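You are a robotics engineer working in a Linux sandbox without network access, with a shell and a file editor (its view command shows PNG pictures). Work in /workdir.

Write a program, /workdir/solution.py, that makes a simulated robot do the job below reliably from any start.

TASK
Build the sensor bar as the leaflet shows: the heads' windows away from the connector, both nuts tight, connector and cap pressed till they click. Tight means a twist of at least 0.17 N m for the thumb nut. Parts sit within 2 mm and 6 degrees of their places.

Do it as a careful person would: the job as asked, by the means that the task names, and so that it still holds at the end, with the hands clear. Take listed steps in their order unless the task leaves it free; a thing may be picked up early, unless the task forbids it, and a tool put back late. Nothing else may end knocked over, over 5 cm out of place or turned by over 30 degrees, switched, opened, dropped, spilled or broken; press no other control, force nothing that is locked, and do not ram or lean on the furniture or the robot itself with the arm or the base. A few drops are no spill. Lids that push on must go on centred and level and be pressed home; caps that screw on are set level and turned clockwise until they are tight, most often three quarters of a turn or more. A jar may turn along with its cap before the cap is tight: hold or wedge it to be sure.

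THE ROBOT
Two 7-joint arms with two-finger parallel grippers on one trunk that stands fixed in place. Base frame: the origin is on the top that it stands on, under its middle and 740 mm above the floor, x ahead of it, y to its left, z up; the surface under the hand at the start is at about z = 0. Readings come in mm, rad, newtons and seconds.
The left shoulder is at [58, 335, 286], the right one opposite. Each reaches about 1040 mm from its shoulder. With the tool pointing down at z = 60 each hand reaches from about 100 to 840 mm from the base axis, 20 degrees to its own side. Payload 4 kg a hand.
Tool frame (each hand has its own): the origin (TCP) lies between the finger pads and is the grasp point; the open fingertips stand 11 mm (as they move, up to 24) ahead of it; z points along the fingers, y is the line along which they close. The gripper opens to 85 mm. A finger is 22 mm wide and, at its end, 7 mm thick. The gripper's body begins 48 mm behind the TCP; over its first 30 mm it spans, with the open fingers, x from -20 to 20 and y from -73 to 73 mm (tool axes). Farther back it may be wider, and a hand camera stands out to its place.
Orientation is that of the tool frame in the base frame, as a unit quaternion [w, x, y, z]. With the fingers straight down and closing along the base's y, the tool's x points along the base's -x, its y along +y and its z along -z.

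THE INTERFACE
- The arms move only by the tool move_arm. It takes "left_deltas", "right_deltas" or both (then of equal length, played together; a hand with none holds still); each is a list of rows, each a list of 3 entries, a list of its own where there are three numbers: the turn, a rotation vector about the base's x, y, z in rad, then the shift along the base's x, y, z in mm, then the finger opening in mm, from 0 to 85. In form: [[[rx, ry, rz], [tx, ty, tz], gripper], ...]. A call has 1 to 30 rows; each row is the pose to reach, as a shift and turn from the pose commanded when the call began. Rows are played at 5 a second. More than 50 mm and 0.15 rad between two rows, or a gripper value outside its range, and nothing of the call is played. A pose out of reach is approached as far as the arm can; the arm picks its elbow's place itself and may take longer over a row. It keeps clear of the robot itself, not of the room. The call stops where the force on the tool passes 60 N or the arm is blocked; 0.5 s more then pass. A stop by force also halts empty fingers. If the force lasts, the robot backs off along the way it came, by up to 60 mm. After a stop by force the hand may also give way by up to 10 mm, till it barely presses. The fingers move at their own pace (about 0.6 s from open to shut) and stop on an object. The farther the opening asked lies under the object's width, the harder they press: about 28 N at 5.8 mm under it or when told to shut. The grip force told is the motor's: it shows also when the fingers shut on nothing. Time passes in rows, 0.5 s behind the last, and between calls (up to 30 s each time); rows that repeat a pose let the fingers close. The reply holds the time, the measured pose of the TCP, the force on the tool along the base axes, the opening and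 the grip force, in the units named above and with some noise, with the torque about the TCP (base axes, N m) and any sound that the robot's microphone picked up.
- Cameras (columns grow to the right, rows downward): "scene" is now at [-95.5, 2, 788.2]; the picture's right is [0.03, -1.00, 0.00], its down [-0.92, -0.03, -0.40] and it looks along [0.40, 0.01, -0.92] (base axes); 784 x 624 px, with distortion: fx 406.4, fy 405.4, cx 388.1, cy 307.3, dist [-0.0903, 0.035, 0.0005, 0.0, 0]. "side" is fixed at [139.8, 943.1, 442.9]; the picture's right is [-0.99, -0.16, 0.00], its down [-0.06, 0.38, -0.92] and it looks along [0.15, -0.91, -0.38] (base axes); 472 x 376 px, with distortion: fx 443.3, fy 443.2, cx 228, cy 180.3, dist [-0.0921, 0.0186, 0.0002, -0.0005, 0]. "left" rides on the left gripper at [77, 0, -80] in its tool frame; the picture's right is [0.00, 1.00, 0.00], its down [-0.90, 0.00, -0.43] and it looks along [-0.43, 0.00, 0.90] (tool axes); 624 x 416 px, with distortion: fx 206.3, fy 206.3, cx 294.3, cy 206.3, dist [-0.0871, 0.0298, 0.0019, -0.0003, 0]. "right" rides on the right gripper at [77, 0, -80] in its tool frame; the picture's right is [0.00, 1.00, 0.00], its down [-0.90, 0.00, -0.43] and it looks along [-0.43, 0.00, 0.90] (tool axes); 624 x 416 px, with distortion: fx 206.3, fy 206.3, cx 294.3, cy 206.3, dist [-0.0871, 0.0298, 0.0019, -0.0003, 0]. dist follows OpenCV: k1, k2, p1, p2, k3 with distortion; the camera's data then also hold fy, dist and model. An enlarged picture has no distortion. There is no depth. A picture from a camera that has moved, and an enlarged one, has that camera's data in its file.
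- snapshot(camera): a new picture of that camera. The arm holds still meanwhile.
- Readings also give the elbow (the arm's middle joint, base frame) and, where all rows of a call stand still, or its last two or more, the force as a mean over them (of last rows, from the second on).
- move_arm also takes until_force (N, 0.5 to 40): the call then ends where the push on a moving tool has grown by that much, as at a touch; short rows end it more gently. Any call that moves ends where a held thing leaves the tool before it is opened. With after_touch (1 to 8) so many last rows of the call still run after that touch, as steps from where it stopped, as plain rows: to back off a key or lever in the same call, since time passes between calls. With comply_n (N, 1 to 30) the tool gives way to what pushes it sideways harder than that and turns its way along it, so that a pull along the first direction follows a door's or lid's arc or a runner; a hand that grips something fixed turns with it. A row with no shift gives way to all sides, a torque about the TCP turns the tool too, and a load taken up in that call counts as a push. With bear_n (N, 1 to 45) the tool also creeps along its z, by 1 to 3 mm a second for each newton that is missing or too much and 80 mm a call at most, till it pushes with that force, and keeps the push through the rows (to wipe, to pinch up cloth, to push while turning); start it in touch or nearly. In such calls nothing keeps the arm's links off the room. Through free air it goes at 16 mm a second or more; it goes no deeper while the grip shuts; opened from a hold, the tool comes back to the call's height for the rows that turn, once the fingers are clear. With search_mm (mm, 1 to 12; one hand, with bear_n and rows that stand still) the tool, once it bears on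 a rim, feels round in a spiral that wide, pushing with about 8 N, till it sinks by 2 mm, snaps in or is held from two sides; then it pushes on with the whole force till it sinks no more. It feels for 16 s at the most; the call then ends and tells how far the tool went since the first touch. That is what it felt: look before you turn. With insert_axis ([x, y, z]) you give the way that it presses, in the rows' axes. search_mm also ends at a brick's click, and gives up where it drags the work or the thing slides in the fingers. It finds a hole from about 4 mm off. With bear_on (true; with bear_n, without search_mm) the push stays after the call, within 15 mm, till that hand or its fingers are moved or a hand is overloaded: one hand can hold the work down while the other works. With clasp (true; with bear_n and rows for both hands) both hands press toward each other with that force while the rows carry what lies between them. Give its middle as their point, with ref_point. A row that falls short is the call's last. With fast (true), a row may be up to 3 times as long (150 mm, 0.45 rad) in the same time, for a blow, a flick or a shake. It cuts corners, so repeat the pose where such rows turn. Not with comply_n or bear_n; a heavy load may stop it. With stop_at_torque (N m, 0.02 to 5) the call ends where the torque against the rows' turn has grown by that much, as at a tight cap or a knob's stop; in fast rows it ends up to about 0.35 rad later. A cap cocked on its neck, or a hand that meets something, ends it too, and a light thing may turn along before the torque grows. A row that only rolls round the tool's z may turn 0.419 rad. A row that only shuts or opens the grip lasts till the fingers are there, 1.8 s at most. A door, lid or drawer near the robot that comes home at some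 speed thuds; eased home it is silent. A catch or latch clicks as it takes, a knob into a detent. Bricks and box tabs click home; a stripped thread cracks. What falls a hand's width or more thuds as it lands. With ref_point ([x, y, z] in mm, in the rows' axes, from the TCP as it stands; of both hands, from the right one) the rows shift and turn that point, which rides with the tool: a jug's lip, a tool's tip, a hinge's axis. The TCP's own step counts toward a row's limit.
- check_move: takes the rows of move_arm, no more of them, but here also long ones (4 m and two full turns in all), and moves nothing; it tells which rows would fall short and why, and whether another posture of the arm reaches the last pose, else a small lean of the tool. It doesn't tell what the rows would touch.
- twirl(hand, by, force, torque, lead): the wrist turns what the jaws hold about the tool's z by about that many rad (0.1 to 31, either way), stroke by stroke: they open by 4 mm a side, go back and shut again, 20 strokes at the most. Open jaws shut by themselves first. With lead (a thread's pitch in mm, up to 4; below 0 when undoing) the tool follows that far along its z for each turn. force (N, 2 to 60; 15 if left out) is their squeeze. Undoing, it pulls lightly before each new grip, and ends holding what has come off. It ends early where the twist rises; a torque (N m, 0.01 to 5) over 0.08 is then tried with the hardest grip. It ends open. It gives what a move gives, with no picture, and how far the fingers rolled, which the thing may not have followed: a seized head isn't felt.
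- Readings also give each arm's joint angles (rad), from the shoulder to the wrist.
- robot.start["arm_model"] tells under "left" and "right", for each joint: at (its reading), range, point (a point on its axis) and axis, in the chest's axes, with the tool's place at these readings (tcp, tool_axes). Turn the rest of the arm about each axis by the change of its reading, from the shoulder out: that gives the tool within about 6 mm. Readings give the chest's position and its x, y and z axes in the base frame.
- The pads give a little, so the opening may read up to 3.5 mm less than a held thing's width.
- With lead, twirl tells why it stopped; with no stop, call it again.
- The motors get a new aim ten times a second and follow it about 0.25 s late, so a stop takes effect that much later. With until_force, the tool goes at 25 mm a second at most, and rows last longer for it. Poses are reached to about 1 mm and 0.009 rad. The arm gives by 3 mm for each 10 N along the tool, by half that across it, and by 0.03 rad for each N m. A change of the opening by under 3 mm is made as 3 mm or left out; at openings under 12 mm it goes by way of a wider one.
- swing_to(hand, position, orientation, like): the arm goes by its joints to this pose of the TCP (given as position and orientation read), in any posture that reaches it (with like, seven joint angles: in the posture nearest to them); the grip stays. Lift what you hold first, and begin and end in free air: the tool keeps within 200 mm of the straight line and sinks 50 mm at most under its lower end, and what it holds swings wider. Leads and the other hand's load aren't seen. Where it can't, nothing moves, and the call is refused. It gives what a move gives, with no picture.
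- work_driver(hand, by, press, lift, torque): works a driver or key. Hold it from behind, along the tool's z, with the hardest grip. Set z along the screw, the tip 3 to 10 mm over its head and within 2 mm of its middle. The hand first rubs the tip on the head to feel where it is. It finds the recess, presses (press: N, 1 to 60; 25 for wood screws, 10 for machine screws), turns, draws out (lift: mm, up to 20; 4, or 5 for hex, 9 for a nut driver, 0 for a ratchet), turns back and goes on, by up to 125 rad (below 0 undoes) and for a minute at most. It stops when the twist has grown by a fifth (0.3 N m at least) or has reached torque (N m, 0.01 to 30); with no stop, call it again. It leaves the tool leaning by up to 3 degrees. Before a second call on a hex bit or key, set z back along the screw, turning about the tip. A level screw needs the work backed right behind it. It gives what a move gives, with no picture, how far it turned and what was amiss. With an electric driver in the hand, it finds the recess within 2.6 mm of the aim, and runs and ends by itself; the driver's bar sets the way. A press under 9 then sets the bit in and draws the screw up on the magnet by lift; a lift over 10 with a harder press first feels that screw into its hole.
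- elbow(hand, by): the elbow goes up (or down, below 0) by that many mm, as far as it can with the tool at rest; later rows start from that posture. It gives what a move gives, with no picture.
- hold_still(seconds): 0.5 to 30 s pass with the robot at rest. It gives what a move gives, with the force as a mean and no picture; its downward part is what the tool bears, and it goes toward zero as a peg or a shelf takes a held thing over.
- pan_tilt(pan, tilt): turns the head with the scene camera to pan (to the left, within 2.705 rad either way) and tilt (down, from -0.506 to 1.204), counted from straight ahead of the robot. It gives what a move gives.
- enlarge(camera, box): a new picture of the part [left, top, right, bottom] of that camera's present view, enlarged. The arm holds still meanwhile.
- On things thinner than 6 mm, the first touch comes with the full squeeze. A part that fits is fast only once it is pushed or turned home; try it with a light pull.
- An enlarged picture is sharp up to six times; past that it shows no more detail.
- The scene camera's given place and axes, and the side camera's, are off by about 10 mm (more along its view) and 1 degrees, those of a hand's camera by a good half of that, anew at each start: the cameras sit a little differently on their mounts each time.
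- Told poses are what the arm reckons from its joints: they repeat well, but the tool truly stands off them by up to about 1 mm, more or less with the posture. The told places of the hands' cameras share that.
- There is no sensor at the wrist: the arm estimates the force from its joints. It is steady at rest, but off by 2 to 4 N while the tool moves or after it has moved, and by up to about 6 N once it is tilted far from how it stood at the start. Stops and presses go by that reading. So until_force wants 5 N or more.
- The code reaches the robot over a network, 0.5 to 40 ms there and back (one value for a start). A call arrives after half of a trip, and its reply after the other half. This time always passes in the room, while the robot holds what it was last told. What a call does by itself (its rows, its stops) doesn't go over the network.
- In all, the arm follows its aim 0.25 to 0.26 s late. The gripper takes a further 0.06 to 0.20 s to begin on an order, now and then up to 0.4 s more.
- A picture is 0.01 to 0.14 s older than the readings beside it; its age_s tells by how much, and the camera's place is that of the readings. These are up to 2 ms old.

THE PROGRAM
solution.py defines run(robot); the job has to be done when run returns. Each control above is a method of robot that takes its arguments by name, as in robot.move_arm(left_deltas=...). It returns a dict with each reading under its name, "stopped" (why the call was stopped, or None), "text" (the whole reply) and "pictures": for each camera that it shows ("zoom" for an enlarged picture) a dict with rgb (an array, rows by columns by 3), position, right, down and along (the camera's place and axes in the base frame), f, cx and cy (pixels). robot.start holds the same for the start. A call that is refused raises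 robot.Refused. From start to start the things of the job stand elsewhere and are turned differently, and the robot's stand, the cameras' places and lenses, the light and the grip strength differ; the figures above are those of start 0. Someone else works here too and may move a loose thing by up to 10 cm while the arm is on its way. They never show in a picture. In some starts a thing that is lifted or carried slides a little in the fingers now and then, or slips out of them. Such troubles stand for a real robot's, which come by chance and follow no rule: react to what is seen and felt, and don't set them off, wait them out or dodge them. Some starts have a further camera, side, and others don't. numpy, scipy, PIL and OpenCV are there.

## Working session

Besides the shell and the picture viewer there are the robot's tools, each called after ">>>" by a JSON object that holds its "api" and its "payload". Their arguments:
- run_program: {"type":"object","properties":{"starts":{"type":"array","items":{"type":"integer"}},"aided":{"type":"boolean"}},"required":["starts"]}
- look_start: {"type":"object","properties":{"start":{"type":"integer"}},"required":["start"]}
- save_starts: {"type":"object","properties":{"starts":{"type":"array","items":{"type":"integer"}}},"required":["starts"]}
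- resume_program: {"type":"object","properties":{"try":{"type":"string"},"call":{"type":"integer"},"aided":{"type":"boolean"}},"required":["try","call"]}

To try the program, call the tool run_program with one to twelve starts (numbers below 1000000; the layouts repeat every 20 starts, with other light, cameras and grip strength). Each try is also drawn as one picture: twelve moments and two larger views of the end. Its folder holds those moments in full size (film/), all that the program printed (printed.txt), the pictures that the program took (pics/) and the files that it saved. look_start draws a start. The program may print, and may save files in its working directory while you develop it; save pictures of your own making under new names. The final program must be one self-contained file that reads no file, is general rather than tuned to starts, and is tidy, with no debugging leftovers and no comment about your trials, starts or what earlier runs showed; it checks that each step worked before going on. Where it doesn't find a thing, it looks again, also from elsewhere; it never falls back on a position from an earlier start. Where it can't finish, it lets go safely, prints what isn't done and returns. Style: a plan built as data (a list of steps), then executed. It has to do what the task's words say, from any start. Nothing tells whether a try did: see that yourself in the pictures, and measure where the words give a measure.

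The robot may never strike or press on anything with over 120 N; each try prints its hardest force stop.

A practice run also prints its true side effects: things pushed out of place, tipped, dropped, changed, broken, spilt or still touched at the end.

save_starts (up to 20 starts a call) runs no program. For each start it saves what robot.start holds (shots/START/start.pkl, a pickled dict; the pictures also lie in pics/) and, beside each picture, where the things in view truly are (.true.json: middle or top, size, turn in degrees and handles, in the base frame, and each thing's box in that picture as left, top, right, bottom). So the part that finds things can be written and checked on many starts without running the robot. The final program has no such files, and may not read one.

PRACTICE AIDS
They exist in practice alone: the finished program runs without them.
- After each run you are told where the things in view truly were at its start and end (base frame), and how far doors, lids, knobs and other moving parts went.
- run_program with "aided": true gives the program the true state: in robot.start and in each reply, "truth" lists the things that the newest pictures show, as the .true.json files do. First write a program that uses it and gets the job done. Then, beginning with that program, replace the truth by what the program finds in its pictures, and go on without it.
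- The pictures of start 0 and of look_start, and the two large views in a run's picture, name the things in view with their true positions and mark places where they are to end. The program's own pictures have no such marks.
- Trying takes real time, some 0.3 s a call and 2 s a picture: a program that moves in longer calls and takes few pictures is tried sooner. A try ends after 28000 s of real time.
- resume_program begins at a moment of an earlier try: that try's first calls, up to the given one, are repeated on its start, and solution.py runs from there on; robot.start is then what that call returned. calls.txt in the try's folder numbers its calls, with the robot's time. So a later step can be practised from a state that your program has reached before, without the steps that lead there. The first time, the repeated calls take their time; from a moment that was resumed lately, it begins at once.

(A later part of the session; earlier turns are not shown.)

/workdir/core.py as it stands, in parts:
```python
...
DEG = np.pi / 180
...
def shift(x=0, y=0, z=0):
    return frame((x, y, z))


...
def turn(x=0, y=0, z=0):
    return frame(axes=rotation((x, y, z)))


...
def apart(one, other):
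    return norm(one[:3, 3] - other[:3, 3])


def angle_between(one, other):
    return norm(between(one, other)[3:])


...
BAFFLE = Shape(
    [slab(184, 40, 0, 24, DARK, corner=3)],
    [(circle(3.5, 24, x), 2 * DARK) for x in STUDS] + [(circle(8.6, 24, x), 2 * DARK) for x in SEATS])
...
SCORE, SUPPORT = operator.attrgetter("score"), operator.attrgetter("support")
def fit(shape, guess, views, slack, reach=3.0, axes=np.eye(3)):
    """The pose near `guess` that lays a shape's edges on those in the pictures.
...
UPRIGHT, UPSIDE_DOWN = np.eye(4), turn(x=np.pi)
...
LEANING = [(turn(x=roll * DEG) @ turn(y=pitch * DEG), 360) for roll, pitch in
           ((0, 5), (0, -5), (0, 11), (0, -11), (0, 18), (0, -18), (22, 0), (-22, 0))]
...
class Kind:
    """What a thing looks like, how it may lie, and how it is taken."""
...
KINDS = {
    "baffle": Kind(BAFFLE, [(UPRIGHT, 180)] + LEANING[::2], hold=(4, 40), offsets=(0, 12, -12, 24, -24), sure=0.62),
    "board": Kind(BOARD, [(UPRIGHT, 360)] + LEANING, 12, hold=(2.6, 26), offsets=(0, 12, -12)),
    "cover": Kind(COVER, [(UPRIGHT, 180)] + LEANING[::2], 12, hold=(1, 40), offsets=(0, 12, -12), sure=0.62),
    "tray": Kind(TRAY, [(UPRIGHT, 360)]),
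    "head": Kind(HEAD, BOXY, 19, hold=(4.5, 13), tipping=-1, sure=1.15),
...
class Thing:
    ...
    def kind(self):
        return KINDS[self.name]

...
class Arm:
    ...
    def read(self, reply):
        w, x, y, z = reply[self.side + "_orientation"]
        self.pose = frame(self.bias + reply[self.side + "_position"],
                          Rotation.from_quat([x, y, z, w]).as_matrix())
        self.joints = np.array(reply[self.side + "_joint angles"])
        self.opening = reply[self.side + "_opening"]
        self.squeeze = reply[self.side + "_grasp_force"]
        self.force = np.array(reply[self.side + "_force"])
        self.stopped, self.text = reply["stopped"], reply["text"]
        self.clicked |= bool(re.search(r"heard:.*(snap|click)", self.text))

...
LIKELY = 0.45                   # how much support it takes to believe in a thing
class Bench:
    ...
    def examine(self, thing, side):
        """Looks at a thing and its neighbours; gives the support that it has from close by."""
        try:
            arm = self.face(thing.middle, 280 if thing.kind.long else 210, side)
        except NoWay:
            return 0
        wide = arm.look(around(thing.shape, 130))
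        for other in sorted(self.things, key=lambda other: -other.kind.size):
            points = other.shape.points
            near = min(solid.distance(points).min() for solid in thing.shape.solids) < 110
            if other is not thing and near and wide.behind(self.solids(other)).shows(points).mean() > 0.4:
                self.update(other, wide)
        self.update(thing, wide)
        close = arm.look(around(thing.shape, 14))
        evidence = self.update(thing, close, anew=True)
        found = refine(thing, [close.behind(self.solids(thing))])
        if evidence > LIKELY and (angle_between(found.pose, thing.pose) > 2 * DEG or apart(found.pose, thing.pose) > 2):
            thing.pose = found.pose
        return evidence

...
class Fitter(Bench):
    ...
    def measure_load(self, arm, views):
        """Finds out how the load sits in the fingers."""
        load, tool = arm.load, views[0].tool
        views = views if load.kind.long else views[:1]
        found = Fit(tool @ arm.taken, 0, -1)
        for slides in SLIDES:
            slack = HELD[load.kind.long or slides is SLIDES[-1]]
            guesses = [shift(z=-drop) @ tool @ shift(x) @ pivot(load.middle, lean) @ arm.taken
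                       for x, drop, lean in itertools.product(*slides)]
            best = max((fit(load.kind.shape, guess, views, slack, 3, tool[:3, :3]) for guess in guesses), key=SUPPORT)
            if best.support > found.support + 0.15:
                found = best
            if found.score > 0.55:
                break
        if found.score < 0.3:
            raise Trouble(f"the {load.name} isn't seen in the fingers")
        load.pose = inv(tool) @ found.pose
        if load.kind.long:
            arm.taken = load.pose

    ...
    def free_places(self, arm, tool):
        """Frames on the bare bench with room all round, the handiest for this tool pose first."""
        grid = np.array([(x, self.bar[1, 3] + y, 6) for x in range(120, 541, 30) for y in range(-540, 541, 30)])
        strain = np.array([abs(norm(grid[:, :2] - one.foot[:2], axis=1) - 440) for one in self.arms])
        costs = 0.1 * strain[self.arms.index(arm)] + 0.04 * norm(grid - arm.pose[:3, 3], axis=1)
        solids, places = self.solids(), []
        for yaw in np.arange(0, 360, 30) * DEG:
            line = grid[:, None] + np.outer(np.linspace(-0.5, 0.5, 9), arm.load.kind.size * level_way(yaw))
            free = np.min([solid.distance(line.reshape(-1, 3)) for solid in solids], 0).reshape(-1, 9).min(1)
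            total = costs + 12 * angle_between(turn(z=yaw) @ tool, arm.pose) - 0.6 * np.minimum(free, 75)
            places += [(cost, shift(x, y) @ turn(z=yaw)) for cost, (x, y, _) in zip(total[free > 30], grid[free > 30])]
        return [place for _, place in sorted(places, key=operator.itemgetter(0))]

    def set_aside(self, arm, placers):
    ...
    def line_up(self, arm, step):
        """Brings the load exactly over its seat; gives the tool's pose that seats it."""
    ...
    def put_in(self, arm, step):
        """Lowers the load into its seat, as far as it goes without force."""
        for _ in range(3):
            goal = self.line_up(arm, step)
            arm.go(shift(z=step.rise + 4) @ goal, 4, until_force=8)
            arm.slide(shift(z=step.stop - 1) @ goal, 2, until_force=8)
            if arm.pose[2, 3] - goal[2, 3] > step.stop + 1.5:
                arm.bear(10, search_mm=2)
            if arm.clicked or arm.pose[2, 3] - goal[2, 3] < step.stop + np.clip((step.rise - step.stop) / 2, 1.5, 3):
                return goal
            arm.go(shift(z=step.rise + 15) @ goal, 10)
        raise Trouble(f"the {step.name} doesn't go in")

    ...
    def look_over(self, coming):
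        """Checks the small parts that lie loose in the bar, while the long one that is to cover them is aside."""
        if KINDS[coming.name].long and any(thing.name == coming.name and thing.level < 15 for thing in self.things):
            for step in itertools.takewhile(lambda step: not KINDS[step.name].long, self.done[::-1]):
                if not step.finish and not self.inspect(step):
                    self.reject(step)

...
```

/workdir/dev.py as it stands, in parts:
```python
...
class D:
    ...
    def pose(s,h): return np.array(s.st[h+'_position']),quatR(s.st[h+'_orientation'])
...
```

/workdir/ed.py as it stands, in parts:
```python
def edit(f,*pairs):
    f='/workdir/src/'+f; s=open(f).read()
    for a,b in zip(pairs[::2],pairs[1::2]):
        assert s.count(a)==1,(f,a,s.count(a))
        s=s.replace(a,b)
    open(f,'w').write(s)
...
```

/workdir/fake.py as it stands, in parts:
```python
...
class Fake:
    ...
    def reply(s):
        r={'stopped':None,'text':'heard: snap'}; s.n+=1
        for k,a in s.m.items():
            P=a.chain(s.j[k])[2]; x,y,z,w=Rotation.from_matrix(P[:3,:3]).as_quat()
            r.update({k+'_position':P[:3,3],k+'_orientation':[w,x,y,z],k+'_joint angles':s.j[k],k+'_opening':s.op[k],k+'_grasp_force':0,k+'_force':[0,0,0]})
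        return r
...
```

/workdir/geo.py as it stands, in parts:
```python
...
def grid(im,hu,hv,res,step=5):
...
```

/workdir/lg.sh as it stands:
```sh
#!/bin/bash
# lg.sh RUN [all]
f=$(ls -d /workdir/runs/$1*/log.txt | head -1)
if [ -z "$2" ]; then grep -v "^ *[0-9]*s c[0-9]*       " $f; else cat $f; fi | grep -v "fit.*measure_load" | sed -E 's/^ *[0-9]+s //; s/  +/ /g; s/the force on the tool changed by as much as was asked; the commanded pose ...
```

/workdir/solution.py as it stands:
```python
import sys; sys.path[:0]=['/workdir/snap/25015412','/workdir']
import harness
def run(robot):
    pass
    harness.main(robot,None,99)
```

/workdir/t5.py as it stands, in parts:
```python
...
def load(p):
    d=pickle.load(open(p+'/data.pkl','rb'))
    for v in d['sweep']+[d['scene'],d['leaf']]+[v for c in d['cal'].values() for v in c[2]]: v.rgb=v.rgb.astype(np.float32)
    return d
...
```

View /workdir/v/s.png

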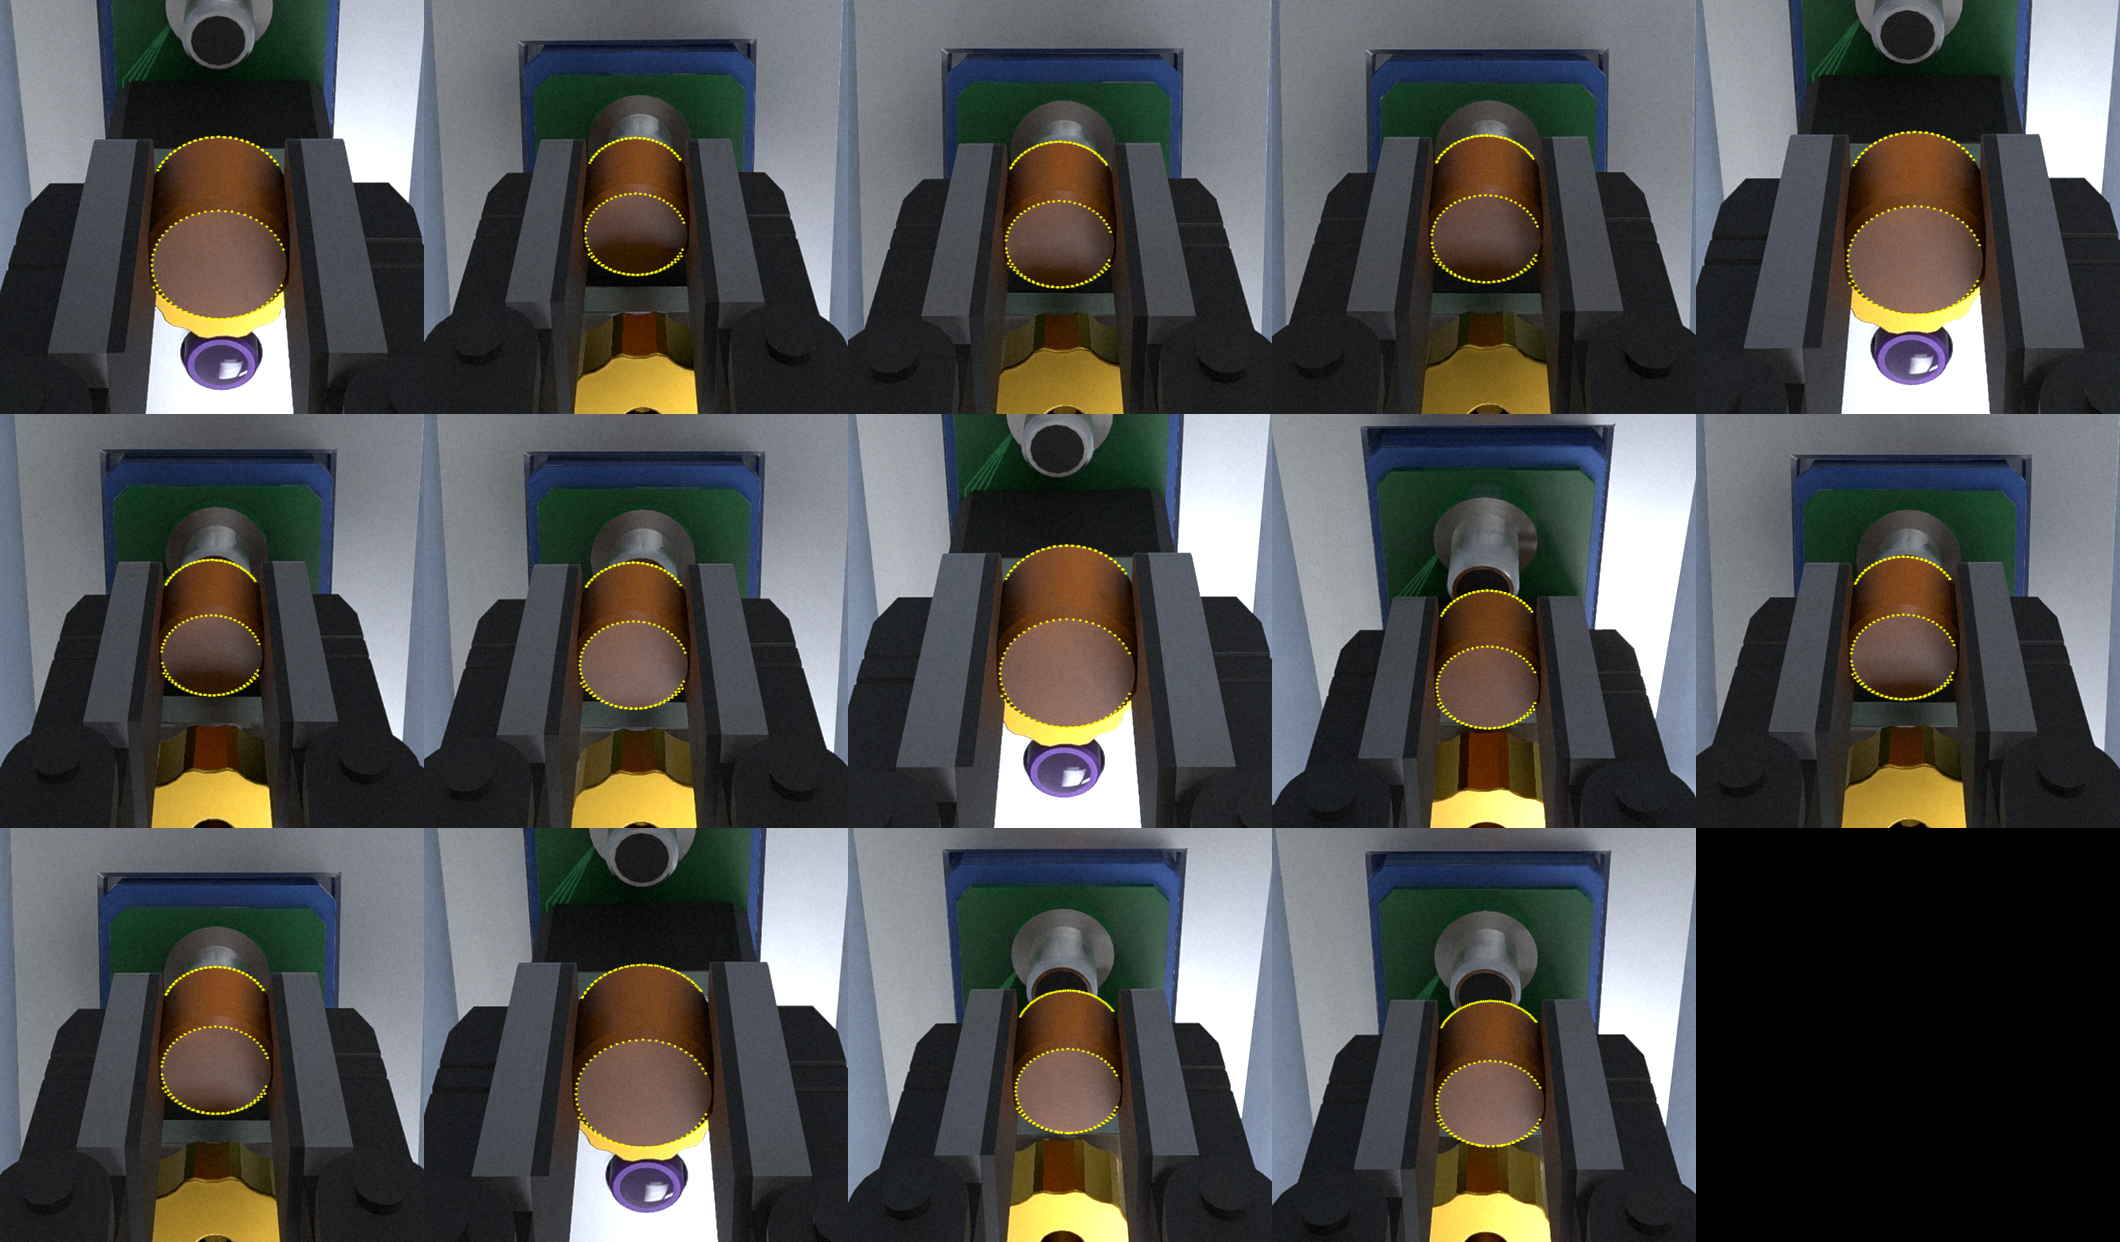

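```bash
cd /workdir; export OMP_NUM_THREADS=1 OPENBLAS_NUM_THREADS=1; awk 'length>115{print FILENAME": "FNR": "length}' src/*.py; python3 -m pyflakes core.py 2>&1 | head; python3 - <<'E'
import ast,re,collections
s=open('core.py').read(); t=ast.parse(s)
names=collections.Counter(re.findall(r'[A-Za-z_]\w*',s))
for n in ast.walk(t):
    if isinstance(n,(ast.FunctionDef,ast.ClassDef)) and names[n.name]<2: print('unused def',n.name)
    if isinstance(n,ast.alias) and names[(n.asname or n.name).split('.')[-1]]<2: print('unused import',n.name)
    if isinstance(n,ast.Name) and isinstance(n.ctx,ast.Store) and names[n.id]<2: print('unused',n.id,n.lineno)
    if isinstance(n,ast.Attribute) and isinstance(n.ctx,ast.Store) and len(re.findall(r'\.'+n.attr+r'\b',s))<2: print('unused attr',n.attr,n.lineno)
E
cat runs/043_start406/printed.txt | tail -20; cat fakeall.sh
```

```text
src/d_kinds.py: 53: 116
src/g_bench.py: 320: 120
src/h_hands.py: 216: 118
src/h_hands.py: 242: 119
src/h_hands.py: 339: 117
src/h_hands.py: 406: 116
python3.13: No module named pyflakes
unused def __add__
unused def __post_init__
unused attr squeeze 796
drop head [314. -14. 108.]
Trouble with the head: the head has slipped out of the fingers.
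Trouble with the head: the left arm finds no free way.
drop baffle [228. 165. 109.]
Trouble with the baffle: the baffle has slipped out of the fingers.
drop red lens [341. 102.  99.]
Trouble with the red lens: the red lens has slipped out of the fingers.
drop green lens [297.  34.  98.]
Trouble with the green lens: the green lens has slipped out of the fingers.
drop cover [357. 177. 105.]
Trouble with the cover: the cover has slipped out of the fingers.
Trouble with the cover: the cover doesn't go in.
Trouble with the cover: the purple lens isn't seen in its place.
Trouble with the cover: the cover doesn't go in.
Trouble with the cover: the cover doesn't go in.
Trouble with the cover: the cover doesn't go in.
Trouble with the cover: the cover doesn't go in.
Trouble with the cover: the cover doesn't go in.
Giving up: the cover has failed 8 times.
Not fitted: cover, nut, nut, cap.
export OMP_NUM_THREADS=1 OPENBLAS_NUM_THREADS=1; timeout 560 python3 fake.py 0 1 2 3 4 5 6 7 8 9 > /tmp/a 2>&1 & timeout 560 python3 fake.py 10 11 12 13 14 15 16 17 18 19 > /tmp/b 2>&1; wait; cat /tmp/a /tmp/b | sed -E 's/ [a-z ]{4}:[lr]0//g'
```

```bash
cd /workdir; W=140 ./lg.sh 043_start406 | grep -n -i -E "cover|Trouble|Giving" | tail -40
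```

```text
826:c1227 update cover 0.82 [480. 335.16 0. ] yaw 89.6 tilt 0.0
828:c1228 search cover [479.85 338.38 0. ] yaw 89.4 tilt 0.0
830:c1228 update cover 0.72 [479.85 338.38 0. ] yaw 89.4 tilt 0.0
835:c1236 take cover left [479.85 338.38 23.52] yaw -90.6 tilt 180.0 w 40.0 op 50.0 cost -5.1
854:c1289 !! put_in the cover doesn't go in
855:c1289 TROUBLE cover the cover doesn't go in
857:c1289 RECOVER True
875:c1314 STEP 11 cover
877:c1316 update cover 0.65 [480. 335.16 0. ] yaw 90.6 tilt 0.0
879:c1317 search cover [480.79 336.5 0. ] yaw 89.8 tilt 0.0
881:c1317 update cover 0.50 [480.79 336.5 0. ] yaw 89.8 tilt 0.0
886:c1325 take cover left [480.79 336.5 23.52] yaw -90.2 tilt 180.0 w 40.0 op 50.0 cost -4.9
903:c1375 !! put_in the cover doesn't go in
904:c1375 TROUBLE cover the cover doesn't go in
906:c1375 RECOVER True
924:c1400 STEP 11 cover
926:c1402 update cover 0.64 [480. 335.16 0. ] yaw 89.9 tilt 0.0
928:c1403 search cover [481.11 336.64 0. ] yaw 90.1 tilt 0.0
930:c1403 update cover 0.52 [481.11 336.64 0. ] yaw 90.1 tilt 0.0
935:c1411 take cover left [481.11 336.64 23.52] yaw -89.9 tilt 180.0 w 40.0 op 50.0 cost -4.9
952:c1462 !! put_in the cover doesn't go in
953:c1462 TROUBLE cover the cover doesn't go in
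955:c1462 RECOVER True
973:c1487 STEP 11 cover
975:c1489 update cover 0.64 [480. 335.16 0. ] yaw 89.8 tilt 0.0
977:c1490 search cover [480.81 335.92 0. ] yaw 89.8 tilt 0.0
979:c1490 update cover 0.51 [480.81 335.92 0. ] yaw 89.8 tilt 0.0
984:c1498 take cover left [480.81 335.92 23.52] yaw -90.2 tilt 180.0 w 40.0 op 50.0 cost -4.9
999:c1546 !! put_in the cover doesn't go in
1000:c1546 TROUBLE cover the cover doesn't go in
1002:c1546 RECOVER True
1020:c1571 STEP 11 cover
1022:c1573 update cover 0.63 [480. 335.16 0. ] yaw 90.0 tilt 0.0
1024:c1574 search cover [481.11 336.21 0. ] yaw 90.0 tilt 0.0
1026:c1574 update cover 0.52 [481.11 336.21 0. ] yaw 90.0 tilt 0.0
1031:c1582 take cover left [481.11 336.21 23.52] yaw -90.0 tilt 180.0 w 40.0 op 50.0 cost -4.9
1048:c1632 !! put_in the cover doesn't go in
1049:c1632 TROUBLE cover the cover doesn't go in
1051:c1632 RECOVER True
1054:c1645 RECOVER True
```

```bash
cd /workdir; export OMP_NUM_THREADS=1 OPENBLAS_NUM_THREADS=1; grep -n "squeeze" harness.py fake.py drv.py dbg.py; cp -r src src_old7; python3 - <<'E'
from ed import *
edit('e_arm.py','''        self.squeeze = reply[self.side + "_grasp_force"]
''','')
edit('d_kinds.py','''    "baffle": Kind(BAFFLE, [(UPRIGHT, 180)] + LEANING[::2], hold=(4, 40), offsets=(0, 12, -12, 24, -24), sure=0.62),
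''','''    "baffle": Kind(BAFFLE, [(UPRIGHT, 180)] + LEANING[::2], hold=(4, 40),
                   offsets=(0, 12, -12, 24, -24), sure=0.62),
''')
edit('g_bench.py','''        if evidence > LIKELY and (angle_between(found.pose, thing.pose) > 2 * DEG or apart(found.pose, thing.pose) > 2):
''','''        differs = angle_between(found.pose, thing.pose) > 2 * DEG or apart(found.pose, thing.pose) > 2
        if evidence > LIKELY and differs:
''')
edit('h_hands.py','''            best = max((fit(load.kind.shape, guess, views, slack, 3, tool[:3, :3]) for guess in guesses), key=SUPPORT)
''','''            fits = [fit(load.kind.shape, guess, views, slack, 3, tool[:3, :3]) for guess in guesses]
            best = max(fits, key=SUPPORT)
''','''            places += [(cost, shift(x, y) @ turn(z=yaw)) for cost, (x, y, _) in zip(total[free > 30], grid[free > 30])]
''','''            places += [(cost, shift(x, y) @ turn(z=yaw))
                       for cost, (x, y, _) in zip(total[free > 30], grid[free > 30])]
''','''        for _ in range(3):
            goal = self.line_up(arm, step)
''','''        deep_enough = step.stop + np.clip((step.rise - step.stop) / 2, 1.5, 3)
        for _ in range(3):
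            goal = self.line_up(arm, step)
''','''            if arm.clicked or arm.pose[2, 3] - goal[2, 3] < step.stop + np.clip((step.rise - step.stop) / 2, 1.5, 3):
''','''            if arm.clicked or arm.pose[2, 3] - goal[2, 3] < deep_enough:
''','''        """Checks the small parts that lie loose in the bar, while the long one that is to cover them is aside."""
        if KINDS[coming.name].long and any(thing.name == coming.name and thing.level < 15 for thing in self.things):
''','''        """Checks the small parts that lie loose in the bar, while the long one that is to cover them is aside."""
        aside = any(thing.name == coming.name and thing.level < 15 for thing in self.things)
        if KINDS[coming.name].long and aside:
''')
E
./build.sh; cat build.sh; grep -n -B1 -A1 -Pzo '\n\n\n\n' core.py | head; python3 - <<'E'
import re
s=open('/workdir/core.py').read()
print([s[:m.start()].count('\n') for m in re.finditer(r'\n\n\n\n',s)], max(map(len,s.split('\n'))), s.count('\n'))
E
```

```text
#!/bin/bash
cd /workdir; cat src/[a-z]_*.py > core.py
1:



1:



[479, 1008] 115 1891
```

```bash
cd /workdir; export OMP_NUM_THREADS=1 OPENBLAS_NUM_THREADS=1; cat > build.sh <<'E'
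#!/bin/bash
cd /workdir; cat src/[a-z]_*.py | python3 -c "import sys,re; sys.stdout.write(re.sub(r'\n{4,}','\n\n\n',sys.stdin.read()))" > core.py
E
./build.sh; python3 -c "import core"; bash fakeall.sh | cut -c1-150 | tail -24; cp core.py solution.py; cp core.py v/solution_046.py
```

```text
0 13s 365 boar:l15 HIGH88 head:l15 conn:r55 HIGH94 HIGH89 nut:r0 nut:r0 cap:r0
1 17s 383 head:l15 head:l30 conn:l35 cove:l15 nut:l0 nut:l0 cap:r0
2 22s 377 conn:r55 HIGH89 cove:l15 nut:r0 nut:r0 cap:l0
3 17s 372 conn:l35 HIGH89 gree:l15 nut:r0 nut:r0 cap:r0
4 43s 400 boar:l15 HIGH88 conn:l35 HIGH89 cove:l15 nut:r0 nut:l0 nut:l0 cap:l0
5 12s 370 head:r15 conn:r50 nut:r0 nut:r0 cap:r0
6 11s 357 conn:r55 nut:l0 nut:l0 cap:r0
7 32s 420 head:r15 conn:r35 red :r30 nut:r15 nut:r0 nut:l15 nut:r0 cap:r0
8 25s 409 head:r30 HIGH85 head:r15 conn:l35 yell:r15 nut:l0 nut:r0 cap:r0
9 14s 367 conn:r50 HIGH87 cove:l15 nut:l0 nut:l0 cap:r0
10 23s 381 conn:l55 HIGH89 HIGH128 nut:r0 nut:r0 cap:l0
11 24s 394 conn:l55 cove:l15 nut:l15 nut:l0 nut:l0 cap:l0
12 16s 375 HIGH85 conn:r55 HIGH87 cove:l30 HIGH111 nut:r0 HIGH96 nut:r0 cap:r0
13 25s 418 head:r30 head:r15 conn:r55 purp:r15 nut:r0 nut:r0 cap:r0
14 21s 396 head:r30 head:r15 conn:r55 yell:r15 nut:r0 nut:r0 cap:r0
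15 20s 407 boar:l15 HIGH91 conn:l35 HIGH89 gree:l55 cove:l30 HIGH111 nut:r0 nut:r0 cap:r0
16 34s 414 head:r15 conn:r15 conn:r55 purp:r15 nut:r0 HIGH86 nut:r0 cap:r15 cap:r0
17 34s 363 conn:l35 HIGH97 yell:l15 nut:l0 nut:r0 cap:r0
18 34s 399 head:r30 conn:l55 HIGH87 cove:r30 HIGH111 nut:r0 nut:r0 cap:r0
19 27s 389 head:l30 conn:r55 red :r15 nut:r0 nut:r15 nut:r0 cap:r0
```

>>> {"api": "run_program", "payload": {"starts": [604,608,610,613,614,615,616,617,618,619]}}

```text
start 604: the program ran to its end; ended at 1548 s after 695 calls; force stops 0; side effects: none; picture: runs/046_start604/film.png
truly, at the start (base frame, mm): circuit board middle [214.0, 480.0, 17.0], turned -102.0 degrees; light baffle middle [470.0, 552.0, 12.0], turned -148.0 degrees; cover plate middle [137.0, 502.0, 16.0], turned -102.0 degrees; sensor head middle [251.0, 57.0, 24.0], turned -93.0 degrees; red lens middle [474.0, -15.0, 8.0], turned -35.0 degrees; sensor head middle [249.0, 7.0, 24.0], turned -93.0 degrees; green lens middle [239.0, -224.0, 8.0], turned -74.0 degrees; sensor head middle [247.0, -43.0, 24.0], turned -93.0 degrees; yellow lens middle [462.0, 31.0, 8.0], turned 115.0 degrees; sensor head middle [245.0, -93.0, 24.0], turned -93.0 degrees; purple lens middle [383.0, -230.0, 8.0], turned -142.0 degrees; thumb nut middle [192.0, 258.0, 7.0], turned -125.0 degrees; thumb nut middle [368.0, 208.0, 7.0], turned -58.0 degrees; round connector middle [462.0, 179.0, 10.0], turned -147.0 degrees; connector cap middle [161.0, -147.0, 7.0], turned -162.0 degrees; small parts rack middle [308.0, -21.0, 10.0], turned -93.0 degrees
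truly, at the end (base frame, mm): circuit board middle [315.0, 250.0, 24.0], turned -90.0 degrees; light baffle middle [315.0, 265.0, 33.0], turned -90.0 degrees; cover plate middle [315.0, 266.0, 49.0], turned -90.0 degrees; sensor head middle [315.0, 244.0, 31.0], turned -90.0 degrees; red lens middle [315.0, 320.0, 48.0], turned -116.0 degrees; sensor head middle [315.0, 208.0, 31.0], turned -90.0 degrees; green lens middle [315.0, 284.0, 48.0], turned -67.0 degrees; sensor head middle [315.0, 316.0, 31.0], turned -90.0 degrees; yellow lens middle [315.0, 248.0, 48.0], turned -64.0 degrees; sensor head middle [315.0, 280.0, 31.0], turned -90.0 degrees; purple lens middle [315.0, 212.0, 48.0], turned 169.0 degrees; thumb nut middle [315.0, 347.0, 60.0], turned -158.0 degrees; thumb nut middle [315.0, 183.0, 60.0], turned 141.0 degrees; round connector middle [315.0, 155.0, 26.0], turned -179.0 degrees; connector cap middle [315.0, 155.0, 37.0], turned -66.0 degrees; plate rest middle [176.0, 493.0, 6.0], turned -102.0 degrees
The sensor bar is built.

start 608: the program ran to its end; ended at 1646 s after 757 calls; force stops 0; side effects: none; picture: runs/046_start608/film.png
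truly, at the start (base frame, mm): circuit board middle [294.0, 276.0, 17.0], turned -111.0 degrees; light baffle middle [463.0, 169.0, 12.0], turned 154.0 degrees; cover plate middle [220.0, 309.0, 16.0], turned -111.0 degrees; sensor head middle [250.0, -314.0, 24.0], turned -88.0 degrees; red lens middle [222.0, -232.0, 8.0], turned -137.0 degrees; sensor head middle [252.0, -364.0, 24.0], turned -88.0 degrees; green lens middle [462.0, -136.0, 8.0], turned 31.0 degrees; sensor head middle [254.0, -414.0, 24.0], turned -88.0 degrees; yellow lens middle [185.0, -471.0, 8.0], turned 24.0 degrees; sensor head middle [256.0, -464.0, 24.0], turned -88.0 degrees; purple lens middle [389.0, -182.0, 8.0], turned -67.0 degrees; thumb nut middle [167.0, -47.0, 7.0], turned 38.0 degrees; thumb nut middle [436.0, -476.0, 7.0], turned 84.0 degrees; round connector middle [188.0, -147.0, 10.0], turned 167.0 degrees; connector cap middle [442.0, -356.0, 7.0], turned 75.0 degrees; bar base middle [315.0, -50.0, 34.0], turned -90.0 degrees
truly, at the end (base frame, mm): circuit board middle [315.0, -51.0, 24.0], turned -90.0 degrees; light baffle middle [315.0, -36.0, 33.0], turned 90.0 degrees; cover plate middle [315.0, -35.0, 49.0], turned 90.0 degrees; sensor head middle [315.0, -58.0, 31.0], turned -90.0 degrees; red lens middle [315.0, 19.0, 48.0], turned 146.0 degrees; sensor head middle [315.0, 15.0, 31.0], turned -90.0 degrees; green lens middle [315.0, -18.0, 48.0], turned 160.0 degrees; sensor head middle [315.0, -22.0, 31.0], turned -90.0 degrees; yellow lens middle [315.0, -54.0, 48.0], turned -21.0 degrees; sensor head middle [315.0, -93.0, 31.0], turned -90.0 degrees; purple lens middle [315.0, -89.0, 48.0], turned -27.0 degrees; thumb nut middle [315.0, 47.0, 60.0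], turned 103.0 degrees; thumb nut middle [315.0, -117.0, 60.0], turned 105.0 degrees; round connector middle [315.0, -145.0, 26.0], turned -137.0 degrees; connector cap middle [315.0, -145.0, 37.0], turned 115.0 degrees
Trouble with the head: the head has slipped out of the fingers.
Trouble with the connector: the connector has slipped out of the fingers.
The sensor bar is built.

start 610: the program ran to its end; ended at 1630 s after 698 calls; force stops 0; side effects: none; picture: runs/046_start610/film.png
truly, at the start (base frame, mm): circuit board middle [358.0, 359.0, 17.0], turned -63.0 degrees; light baffle middle [553.0, 392.0, 12.0], turned 94.0 degrees; cover plate middle [284.0, 327.0, 16.0], turned -63.0 degrees; sensor head middle [259.0, -187.0, 24.0], turned -89.0 degrees; red lens middle [319.0, -429.0, 8.0], turned 54.0 degrees; sensor head middle [260.0, -237.0, 24.0], turned -89.0 degrees; green lens middle [449.0, -328.0, 8.0], turned 150.0 degrees; sensor head middle [261.0, -287.0, 24.0], turned -89.0 degrees; yellow lens middle [446.0, -190.0, 8.0], turned -46.0 degrees; sensor head middle [261.0, -337.0, 24.0], turned -89.0 degrees; purple lens middle [431.0, -64.0, 8.0], turned 162.0 degrees; thumb nut middle [207.0, -41.0, 7.0], turned 89.0 degrees; thumb nut middle [203.0, -117.0, 7.0], turned 53.0 degrees; round connector middle [365.0, -73.0, 10.0], turned -94.0 degrees; connector cap middle [171.0, -184.0, 7.0], turned -93.0 degrees; leaflet middle [626.0, 52.0, 133.0], turned -84.0 degrees
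truly, at the end (base frame, mm): circuit board middle [315.0, 50.0, 24.0], turned -90.0 degrees; light baffle middle [315.0, 65.0, 33.0], turned 90.0 degrees; cover plate middle [315.0, 65.0, 49.0], turned -90.0 degrees; sensor head middle [314.0, 6.0, 31.0], turned -90.0 degrees; red lens middle [315.0, 119.0, 48.0], turned -143.0 degrees; sensor head middle [314.0, 42.0, 31.0], turned -90.0 degrees; green lens middle [315.0, 83.0, 48.0], turned -177.0 degrees; sensor head middle [315.0, 115.0, 31.0], turned -90.0 degrees; yellow lens middle [314.0, 46.0, 48.0], turned 155.0 degrees; sensor head middle [314.0, 79.0, 31.0], turned -90.0 degrees; purple lens middle [314.0, 10.0, 48.0], turned -169.0 degrees; thumb nut middle [315.0, 147.0, 60.0], turned 85.0 degrees; thumb nut middle [315.0, -17.0, 60.0], turned -75.0 degrees; round connector middle [315.0, -45.0, 26.0], turned 60.0 degrees; connector cap middle [315.0, -45.0, 37.0], turned -165.0 degrees
Trouble with the connector: the connector isn't where it was.
Trouble with the nut: the nut has slipped out of the fingers.
The sensor bar is built.

start 613: the program ran to its end; ended at 1520 s after 709 calls; force stops 0; side effects: none; picture: runs/046_start613/film.png
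truly, at the start (base frame, mm): circuit board middle [259.0, 274.0, 17.0], turned -58.0 degrees; light baffle middle [462.0, 255.0, 12.0], turned 85.0 degrees; cover plate middle [189.0, 236.0, 16.0], turned -58.0 degrees; sensor head middle [303.0, -277.0, 24.0], turned -103.0 degrees; red lens middle [483.0, -421.0, 8.0], turned 78.0 degrees; sensor head middle [292.0, -326.0, 24.0], turned -103.0 degrees; green lens middle [168.0, -248.0, 8.0], turned 83.0 degrees; sensor head middle [281.0, -375.0, 24.0], turned -103.0 degrees; yellow lens middle [353.0, -518.0, 8.0], turned -76.0 degrees; sensor head middle [270.0, -423.0, 24.0], turned -103.0 degrees; purple lens middle [191.0, -487.0, 8.0], turned -70.0 degrees; thumb nut middle [420.0, 32.0, 7.0], turned 40.0 degrees; thumb nut middle [448.0, -188.0, 7.0], turned -116.0 degrees; round connector middle [489.0, -541.0, 10.0], turned -179.0 degrees; connector cap middle [271.0, -531.0, 7.0], turned 40.0 degrees; leaflet middle [612.0, -98.0, 133.0], turned -94.0 degrees
truly, at the end (base frame, mm): circuit board middle [315.0, -50.0, 24.0], turned -90.0 degrees; light baffle middle [315.0, -35.0, 33.0], turned 90.0 degrees; cover plate middle [315.0, -35.0, 49.0], turned -90.0 degrees; sensor head middle [315.0, -57.0, 31.0], turned -90.0 degrees; red lens middle [315.0, 19.0, 48.0], turned -92.0 degrees; sensor head middle [315.0, -93.0, 31.0], turned -90.0 degrees; green lens middle [315.0, -17.0, 48.0], turned -173.0 degrees; sensor head middle [315.0, 15.0, 31.0], turned -90.0 degrees; yellow lens middle [315.0, -53.0, 48.0], turned -84.0 degrees; sensor head middle [315.0, -21.0, 31.0], turned -90.0 degrees; purple lens middle [315.0, -89.0, 48.0], turned -124.0 degrees; thumb nut middle [315.0, 47.0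, 60.0], turned -112.0 degrees; thumb nut middle [315.0, -117.0, 60.0], turned 166.0 degrees; round connector middle [315.0, -145.0, 26.0], turned -39.0 degrees; connector cap middle [315.0, -145.0, 37.0], turned -2.0 degrees
Trouble with the connector: the right arm finds no free way.
Trouble with the nut: the nut has slipped out of the fingers.
The sensor bar is built.

start 614: the program ran to its end; ended at 1438 s after 666 calls; force stops 0; side effects: none; picture: runs/046_start614/film.png
truly, at the start (base frame, mm): circuit board middle [209.0, 182.0, 17.0], turned -81.0 degrees; light baffle middle [390.0, 253.0, 12.0], turned 56.0 degrees; cover plate middle [130.0, 173.0, 16.0], turned -81.0 degrees; sensor head middle [269.0, -257.0, 24.0], turned -90.0 degrees; red lens middle [207.0, -220.0, 8.0], turned 178.0 degrees; sensor head middle [270.0, -307.0, 24.0], turned -90.0 degrees; green lens middle [417.0, 35.0, 8.0], turned 39.0 degrees; sensor head middle [270.0, -357.0, 24.0], turned -90.0 degrees; yellow lens middle [176.0, -486.0, 8.0], turned 169.0 degrees; sensor head middle [270.0, -407.0, 24.0], turned -90.0 degrees; purple lens middle [448.0, -445.0, 8.0], turned -167.0 degrees; thumb nut middle [195.0, -22.0, 7.0], turned -109.0 degrees; thumb nut middle [403.0, -99.0, 7.0], turned -9.0 degrees; round connector middle [466.0, -345.0, 10.0], turned -67.0 degrees; connector cap middle [433.0, -486.0, 7.0], turned 172.0 degrees; leaflet middle [629.0, -79.0, 133.0], turned -81.0 degrees
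truly, at the end (base frame, mm): circuit board middle [315.0, -50.0, 24.0], turned -90.0 degrees; light baffle middle [315.0, -35.0, 33.0], turned 90.0 degrees; cover plate middle [315.0, -35.0, 49.0], turned -90.0 degrees; sensor head middle [315.0, -93.0, 31.0], turned -90.0 degrees; red lens middle [315.0, 19.0, 48.0], turned 161.0 degrees; sensor head middle [315.0, 15.0, 31.0], turned -90.0 degrees; green lens middle [315.0, -17.0, 48.0], turned 42.0 degrees; sensor head middle [315.0, -21.0, 31.0], turned -90.0 degrees; yellow lens middle [315.0, -53.0, 48.0], turned 151.0 degrees; sensor head middle [315.0, -57.0, 31.0], turned -90.0 degrees; purple lens middle [315.0, -89.0, 48.0], turned -79.0 degrees; thumb nut middle [315.0, 47.0, 60.0], turned 2.0 degrees; thumb nut middle [315.0, -117.0, 60.0], turned 2.0 degrees; round connector middle [315.0, -145.0, 26.0], turned -42.0 degrees; connector cap middle [315.0, -145.0, 37.0], turned 127.0 degrees
The sensor bar is built.

start 615: the program ran to its end; ended at 1684 s after 751 calls; force stops 0; side effects: none; picture: runs/046_start615/film.png
truly, at the start (base frame, mm): circuit board middle [252.0, 395.0, 17.0], turned -102.0 degrees; light baffle middle [474.0, 485.0, 12.0], turned -174.0 degrees; cover plate middle [175.0, 417.0, 16.0], turned -102.0 degrees; sensor head middle [215.0, -102.0, 24.0], turned -83.0 degrees; red lens middle [160.0, -24.0, 8.0], turned -161.0 degrees; sensor head middle [220.0, -152.0, 24.0], turned -83.0 degrees; green lens middle [369.0, 34.0, 8.0], turned 80.0 degrees; sensor head middle [226.0, -201.0, 24.0], turned -83.0 degrees; yellow lens middle [452.0, -275.0, 8.0], turned -112.0 degrees; sensor head middle [232.0, -251.0, 24.0], turned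 -83.0 degrees; purple lens middle [228.0, 117.0, 8.0], turned 123.0 degrees; thumb nut middle [372.0, -330.0, 7.0], turned 124.0 degrees; thumb nut middle [252.0, 24.0, 7.0], turned -22.0 degrees; round connector middle [265.0, -353.0, 10.0], turned 124.0 degrees; connector cap middle [441.0, -42.0, 7.0], turned 175.0 degrees; leaflet middle [630.0, 153.0, 133.0], turned -96.0 degrees
truly, at the end (base frame, mm): circuit board middle [315.0, 150.0, 24.0], turned -90.0 degrees; light baffle middle [315.0, 165.0, 33.0], turned 90.0 degrees; cover plate middle [315.0, 165.0, 49.0], turned -90.0 degrees; sensor head middle [315.0, 143.0, 31.0], turned -90.0 degrees; red lens middle [316.0, 218.0, 48.0], turned -119.0 degrees; sensor head middle [315.0, 215.0, 31.0], turned -90.0 degrees; green lens middle [315.0, 183.0, 48.0], turned -147.0 degrees; sensor head middle [315.0, 107.0, 31.0], turned -90.0 degrees; yellow lens middle [315.0, 147.0, 48.0], turned 136.0 degrees; sensor head middle [315.0, 179.0, 31.0], turned -90.0 degrees; purple lens middle [315.0, 111.0, 48.0], turned 101.0 degrees; thumb nut middle [315.0, 247.0, 60.0], turned -97.0 degrees; thumb nut middle [315.0, 83.0, 60.0], turned -156.0 degrees; round connector middle [315.0, 55.0, 26.0], turned 42.0 degrees; connector cap middle [315.0, 55.0, 37.0], turned 154.0 degrees
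Trouble with the green lens: the left hand stopped short: stopped in row 6 (left hand): the force on the tool changed by as much as was asked; the commanded pose now lies on the row's line, as far along as the tool got.
The sensor bar is built.

start 616: the program ran to its end; ended at 1580 s after 711 calls; force stops 0; side effects: none; picture: runs/046_start616/film.png
truly, at the start (base frame, mm): circuit board middle [203.0, 98.0, 17.0], turned -120.0 degrees; light baffle middle [485.0, 222.0, 12.0], turned -101.0 degrees; cover plate middle [137.0, 143.0, 16.0], turned -120.0 degrees; sensor head middle [270.0, -400.0, 24.0], turned -92.0 degrees; red lens middle [238.0, -228.0, 8.0], turned -143.0 degrees; sensor head middle [268.0, -450.0, 24.0], turned -92.0 degrees; green lens middle [387.0, -85.0, 8.0], turned -33.0 degrees; sensor head middle [266.0, -500.0, 24.0], turned -92.0 degrees; yellow lens middle [205.0, -588.0, 8.0], turned -133.0 degrees; sensor head middle [265.0, -550.0, 24.0], turned -92.0 degrees; purple lens middle [164.0, -466.0, 8.0], turned 117.0 degrees; thumb nut middle [457.0, -537.0, 7.0], turned 10.0 degrees; thumb nut middle [262.0, -158.0, 7.0], turned 29.0 degrees; round connector middle [469.0, -373.0, 10.0], turned 2.0 degrees; connector cap middle [161.0, -542.0, 7.0], turned 92.0 degrees; leaflet middle [551.0, -120.0, 133.0], turned -102.0 degrees
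truly, at the end (base frame, mm): circuit board middle [315.0, -150.0, 24.0], turned -90.0 degrees; light baffle middle [315.0, -135.0, 33.0], turned -90.0 degrees; cover plate middle [315.0, -135.0, 49.0], turned 90.0 degrees; sensor head middle [315.0, -85.0, 31.0], turned -90.0 degrees; red lens middle [315.0, -81.0, 48.0], turned -144.0 degrees; sensor head middle [315.0, -157.0, 31.0], turned -90.0 degrees; green lens middle [315.0, -117.0, 48.0], turned 98.0 degrees; sensor head middle [315.0, -121.0, 31.0], turned -90.0 degrees; yellow lens middle [315.0, -153.0, 48.0], turned 131.0 degrees; sensor head middle [315.0, -193.0, 31.0], turned -90.0 degrees; purple lens middle [315.0, -189.0, 48.0], turned 74.0 degrees; thumb nut middle [315.0, -53.0, 60.0], turned 15.0 degrees; thumb nut middle [315.0, -217.0, 60.0], turned -90.0 degrees; round connector middle [315.0, -245.0, 26.0], turned 146.0 degrees; connector cap middle [315.0, -245.0, 37.0], turned 39.0 degrees
Trouble with the connector: the connector has slipped out of the fingers.
Trouble with the purple lens: the purple lens has slipped out of the fingers.
The sensor bar is built.

start 617: the program ran to its end; ended at 1400 s after 633 calls; force stops 0; side effects: none; picture: runs/046_start617/film.png
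truly, at the start (base frame, mm): circuit board middle [279.0, 330.0, 17.0], turned -92.0 degrees; light baffle middle [534.0, 328.0, 12.0], turned -90.0 degrees; cover plate middle [200.0, 337.0, 16.0], turned -92.0 degrees; sensor head middle [268.0, -180.0, 24.0], turned -99.0 degrees; red lens middle [451.0, -362.0, 8.0], turned -35.0 degrees; sensor head middle [260.0, -229.0, 24.0], turned -99.0 degrees; green lens middle [380.0, 83.0, 8.0], turned -177.0 degrees; sensor head middle [252.0, -278.0, 24.0], turned -99.0 degrees; yellow lens middle [174.0, -380.0, 8.0], turned -84.0 degrees; sensor head middle [244.0, -328.0, 24.0], turned -99.0 degrees; purple lens middle [479.0, -303.0, 8.0], turned -130.0 degrees; thumb nut middle [395.0, 136.0, 7.0], turned 117.0 degrees; thumb nut middle [306.0, -425.0, 7.0], turned 47.0 degrees; round connector middle [220.0, -89.0, 10.0], turned -92.0 degrees; connector cap middle [390.0, -82.0, 7.0], turned 1.0 degrees; leaflet middle [597.0, -1.0, 133.0], turned -96.0 degrees
truly, at the end (base frame, mm): circuit board middle [315.0, 50.0, 24.0], turned -90.0 degrees; light baffle middle [315.0, 65.0, 33.0], turned -90.0 degrees; cover plate middle [315.0, 65.0, 49.0], turned -90.0 degrees; sensor head middle [315.0, 7.0, 31.0], turned -90.0 degrees; red lens middle [315.0, 119.0, 48.0], turned -78.0 degrees; sensor head middle [315.0, 43.0, 31.0], turned -90.0 degrees; green lens middle [315.0, 83.0, 48.0], turned -103.0 degrees; sensor head middle [315.0, 79.0, 31.0], turned -90.0 degrees; yellow lens middle [315.0, 47.0, 48.0], turned 177.0 degrees; sensor head middle [315.0, 115.0, 31.0], turned -90.0 degrees; purple lens middle [315.0, 11.0, 48.0], turned -151.0 degrees; thumb nut middle [315.0, 147.0, 60.0], turned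 158.0 degrees; thumb nut middle [315.0, -17.0, 60.0], turned 13.0 degrees; round connector middle [315.0, -45.0, 26.0], turned 170.0 degrees; connector cap middle [315.0, -45.0, 37.0], turned 32.0 degrees
Trouble with the purple lens: the purple lens isn't where it was.
The sensor bar is built.

start 618: the program ran to its end; ended at 1438 s after 655 calls; force stops 0; side effects: none; picture: runs/046_start618/film.png
truly, at the start (base frame, mm): circuit board middle [247.0, 262.0, 17.0], turned -108.0 degrees; light baffle middle [577.0, 267.0, 12.0], turned 54.0 degrees; cover plate middle [173.0, 292.0, 16.0], turned -108.0 degrees; sensor head middle [278.0, -221.0, 24.0], turned -93.0 degrees; red lens middle [459.0, -274.0, 8.0], turned -4.0 degrees; sensor head middle [276.0, -271.0, 24.0], turned -93.0 degrees; green lens middle [175.0, 61.0, 8.0], turned 71.0 degrees; sensor head middle [274.0, -321.0, 24.0], turned -93.0 degrees; yellow lens middle [460.0, -401.0, 8.0], turned 53.0 degrees; sensor head middle [272.0, -371.0, 24.0], turned -93.0 degrees; purple lens middle [408.0, -52.0, 8.0], turned -122.0 degrees; thumb nut middle [279.0, -485.0, 7.0], turned -124.0 degrees; thumb nut middle [241.0, -90.0, 7.0], turned 168.0 degrees; round connector middle [89.0, -95.0, 10.0], turned 9.0 degrees; connector cap middle [482.0, -350.0, 7.0], turned -21.0 degrees; small parts rack middle [335.0, -298.0, 10.0], turned -93.0 degrees
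truly, at the end (base frame, mm): circuit board middle [315.0, 0.0, 24.0], turned -90.0 degrees; light baffle middle [315.0, 14.0, 33.0], turned 90.0 degrees; cover plate middle [315.0, 14.0, 49.0], turned -90.0 degrees; sensor head middle [315.0, -43.0, 31.0], turned -90.0 degrees; red lens middle [315.0, 68.0, 48.0], turned 122.0 degrees; sensor head middle [315.0, -7.0, 31.0], turned -90.0 degrees; green lens middle [315.0, 32.0, 48.0], turned 106.0 degrees; sensor head middle [315.0, 28.0, 31.0], turned -90.0 degrees; yellow lens middle [315.0, -4.0, 48.0], turned -97.0 degrees; sensor head middle [315.0, 65.0, 31.0], turned -90.0 degrees; purple lens middle [315.0, -40.0, 48.0], turned -135.0 degrees; thumb nut middle [315.0, 97.0, 60.0], turned 114.0 degrees; thumb nut middle [315.0, -67.0, 60.0], turned 52.0 degrees; round connector middle [315.0, -95.0, 26.0], turned -63.0 degrees; connector cap middle [315.0, -95.0, 37.0], turned 25.0 degrees
Trouble with the green lens: the green lens isn't where it was.
Trouble with the purple lens: the fingers have missed the purple lens.
The sensor bar is built.

start 619: the program ran to its end; ended at 1503 s after 700 calls; force stops 0; side effects: none; picture: runs/046_start619/film.png
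truly, at the start (base frame, mm): circuit board middle [341.0, 329.0, 17.0], turned -77.0 degrees; light baffle middle [482.0, 440.0, 12.0], turned 69.0 degrees; cover plate middle [262.0, 316.0, 16.0], turned -77.0 degrees; sensor head middle [203.0, -174.0, 24.0], turned -103.0 degrees; red lens middle [224.0, -427.0, 8.0], turned 134.0 degrees; sensor head middle [192.0, -223.0, 24.0], turned -103.0 degrees; green lens middle [261.0, 5.0, 8.0], turned -144.0 degrees; sensor head middle [181.0, -272.0, 24.0], turned -103.0 degrees; yellow lens middle [467.0, -195.0, 8.0], turned -117.0 degrees; sensor head middle [170.0, -321.0, 24.0], turned -103.0 degrees; purple lens middle [218.0, 44.0, 8.0], turned 105.0 degrees; thumb nut middle [461.0, -147.0, 7.0], turned -121.0 degrees; thumb nut middle [265.0, -427.0, 7.0], turned -96.0 degrees; round connector middle [341.0, -457.0, 10.0], turned -76.0 degrees; connector cap middle [229.0, -87.0, 7.0], turned 84.0 degrees; leaflet middle [622.0, 6.0, 133.0], turned -85.0 degrees
truly, at the end (base frame, mm): circuit board middle [315.0, 50.0, 24.0], turned -90.0 degrees; light baffle middle [315.0, 65.0, 33.0], turned 90.0 degrees; cover plate middle [315.0, 65.0, 49.0], turned -90.0 degrees; sensor head middle [315.0, 7.0, 31.0], turned -90.0 degrees; red lens middle [315.0, 119.0, 48.0], turned -124.0 degrees; sensor head middle [315.0, 43.0, 31.0], turned -90.0 degrees; green lens middle [315.0, 83.0, 48.0], turned -54.0 degrees; sensor head middle [315.0, 79.0, 31.0], turned -90.0 degrees; yellow lens middle [315.0, 47.0, 48.0], turned 81.0 degrees; sensor head middle [315.0, 115.0, 31.0], turned -90.0 degrees; purple lens middle [315.0, 11.0, 48.0], turned 81.0 degrees; thumb nut middle [315.0, -17.0, 60.0], turned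 148.0 degrees; thumb nut middle [315.0, 147.0, 60.0], turned -8.0 degrees; round connector middle [315.0, -45.0, 26.0], turned -44.0 degrees; connector cap middle [315.0, -45.0, 37.0], turned 21.0 degrees
Trouble with the red lens: the fingers have missed the red lens.
The sensor bar is built.
```

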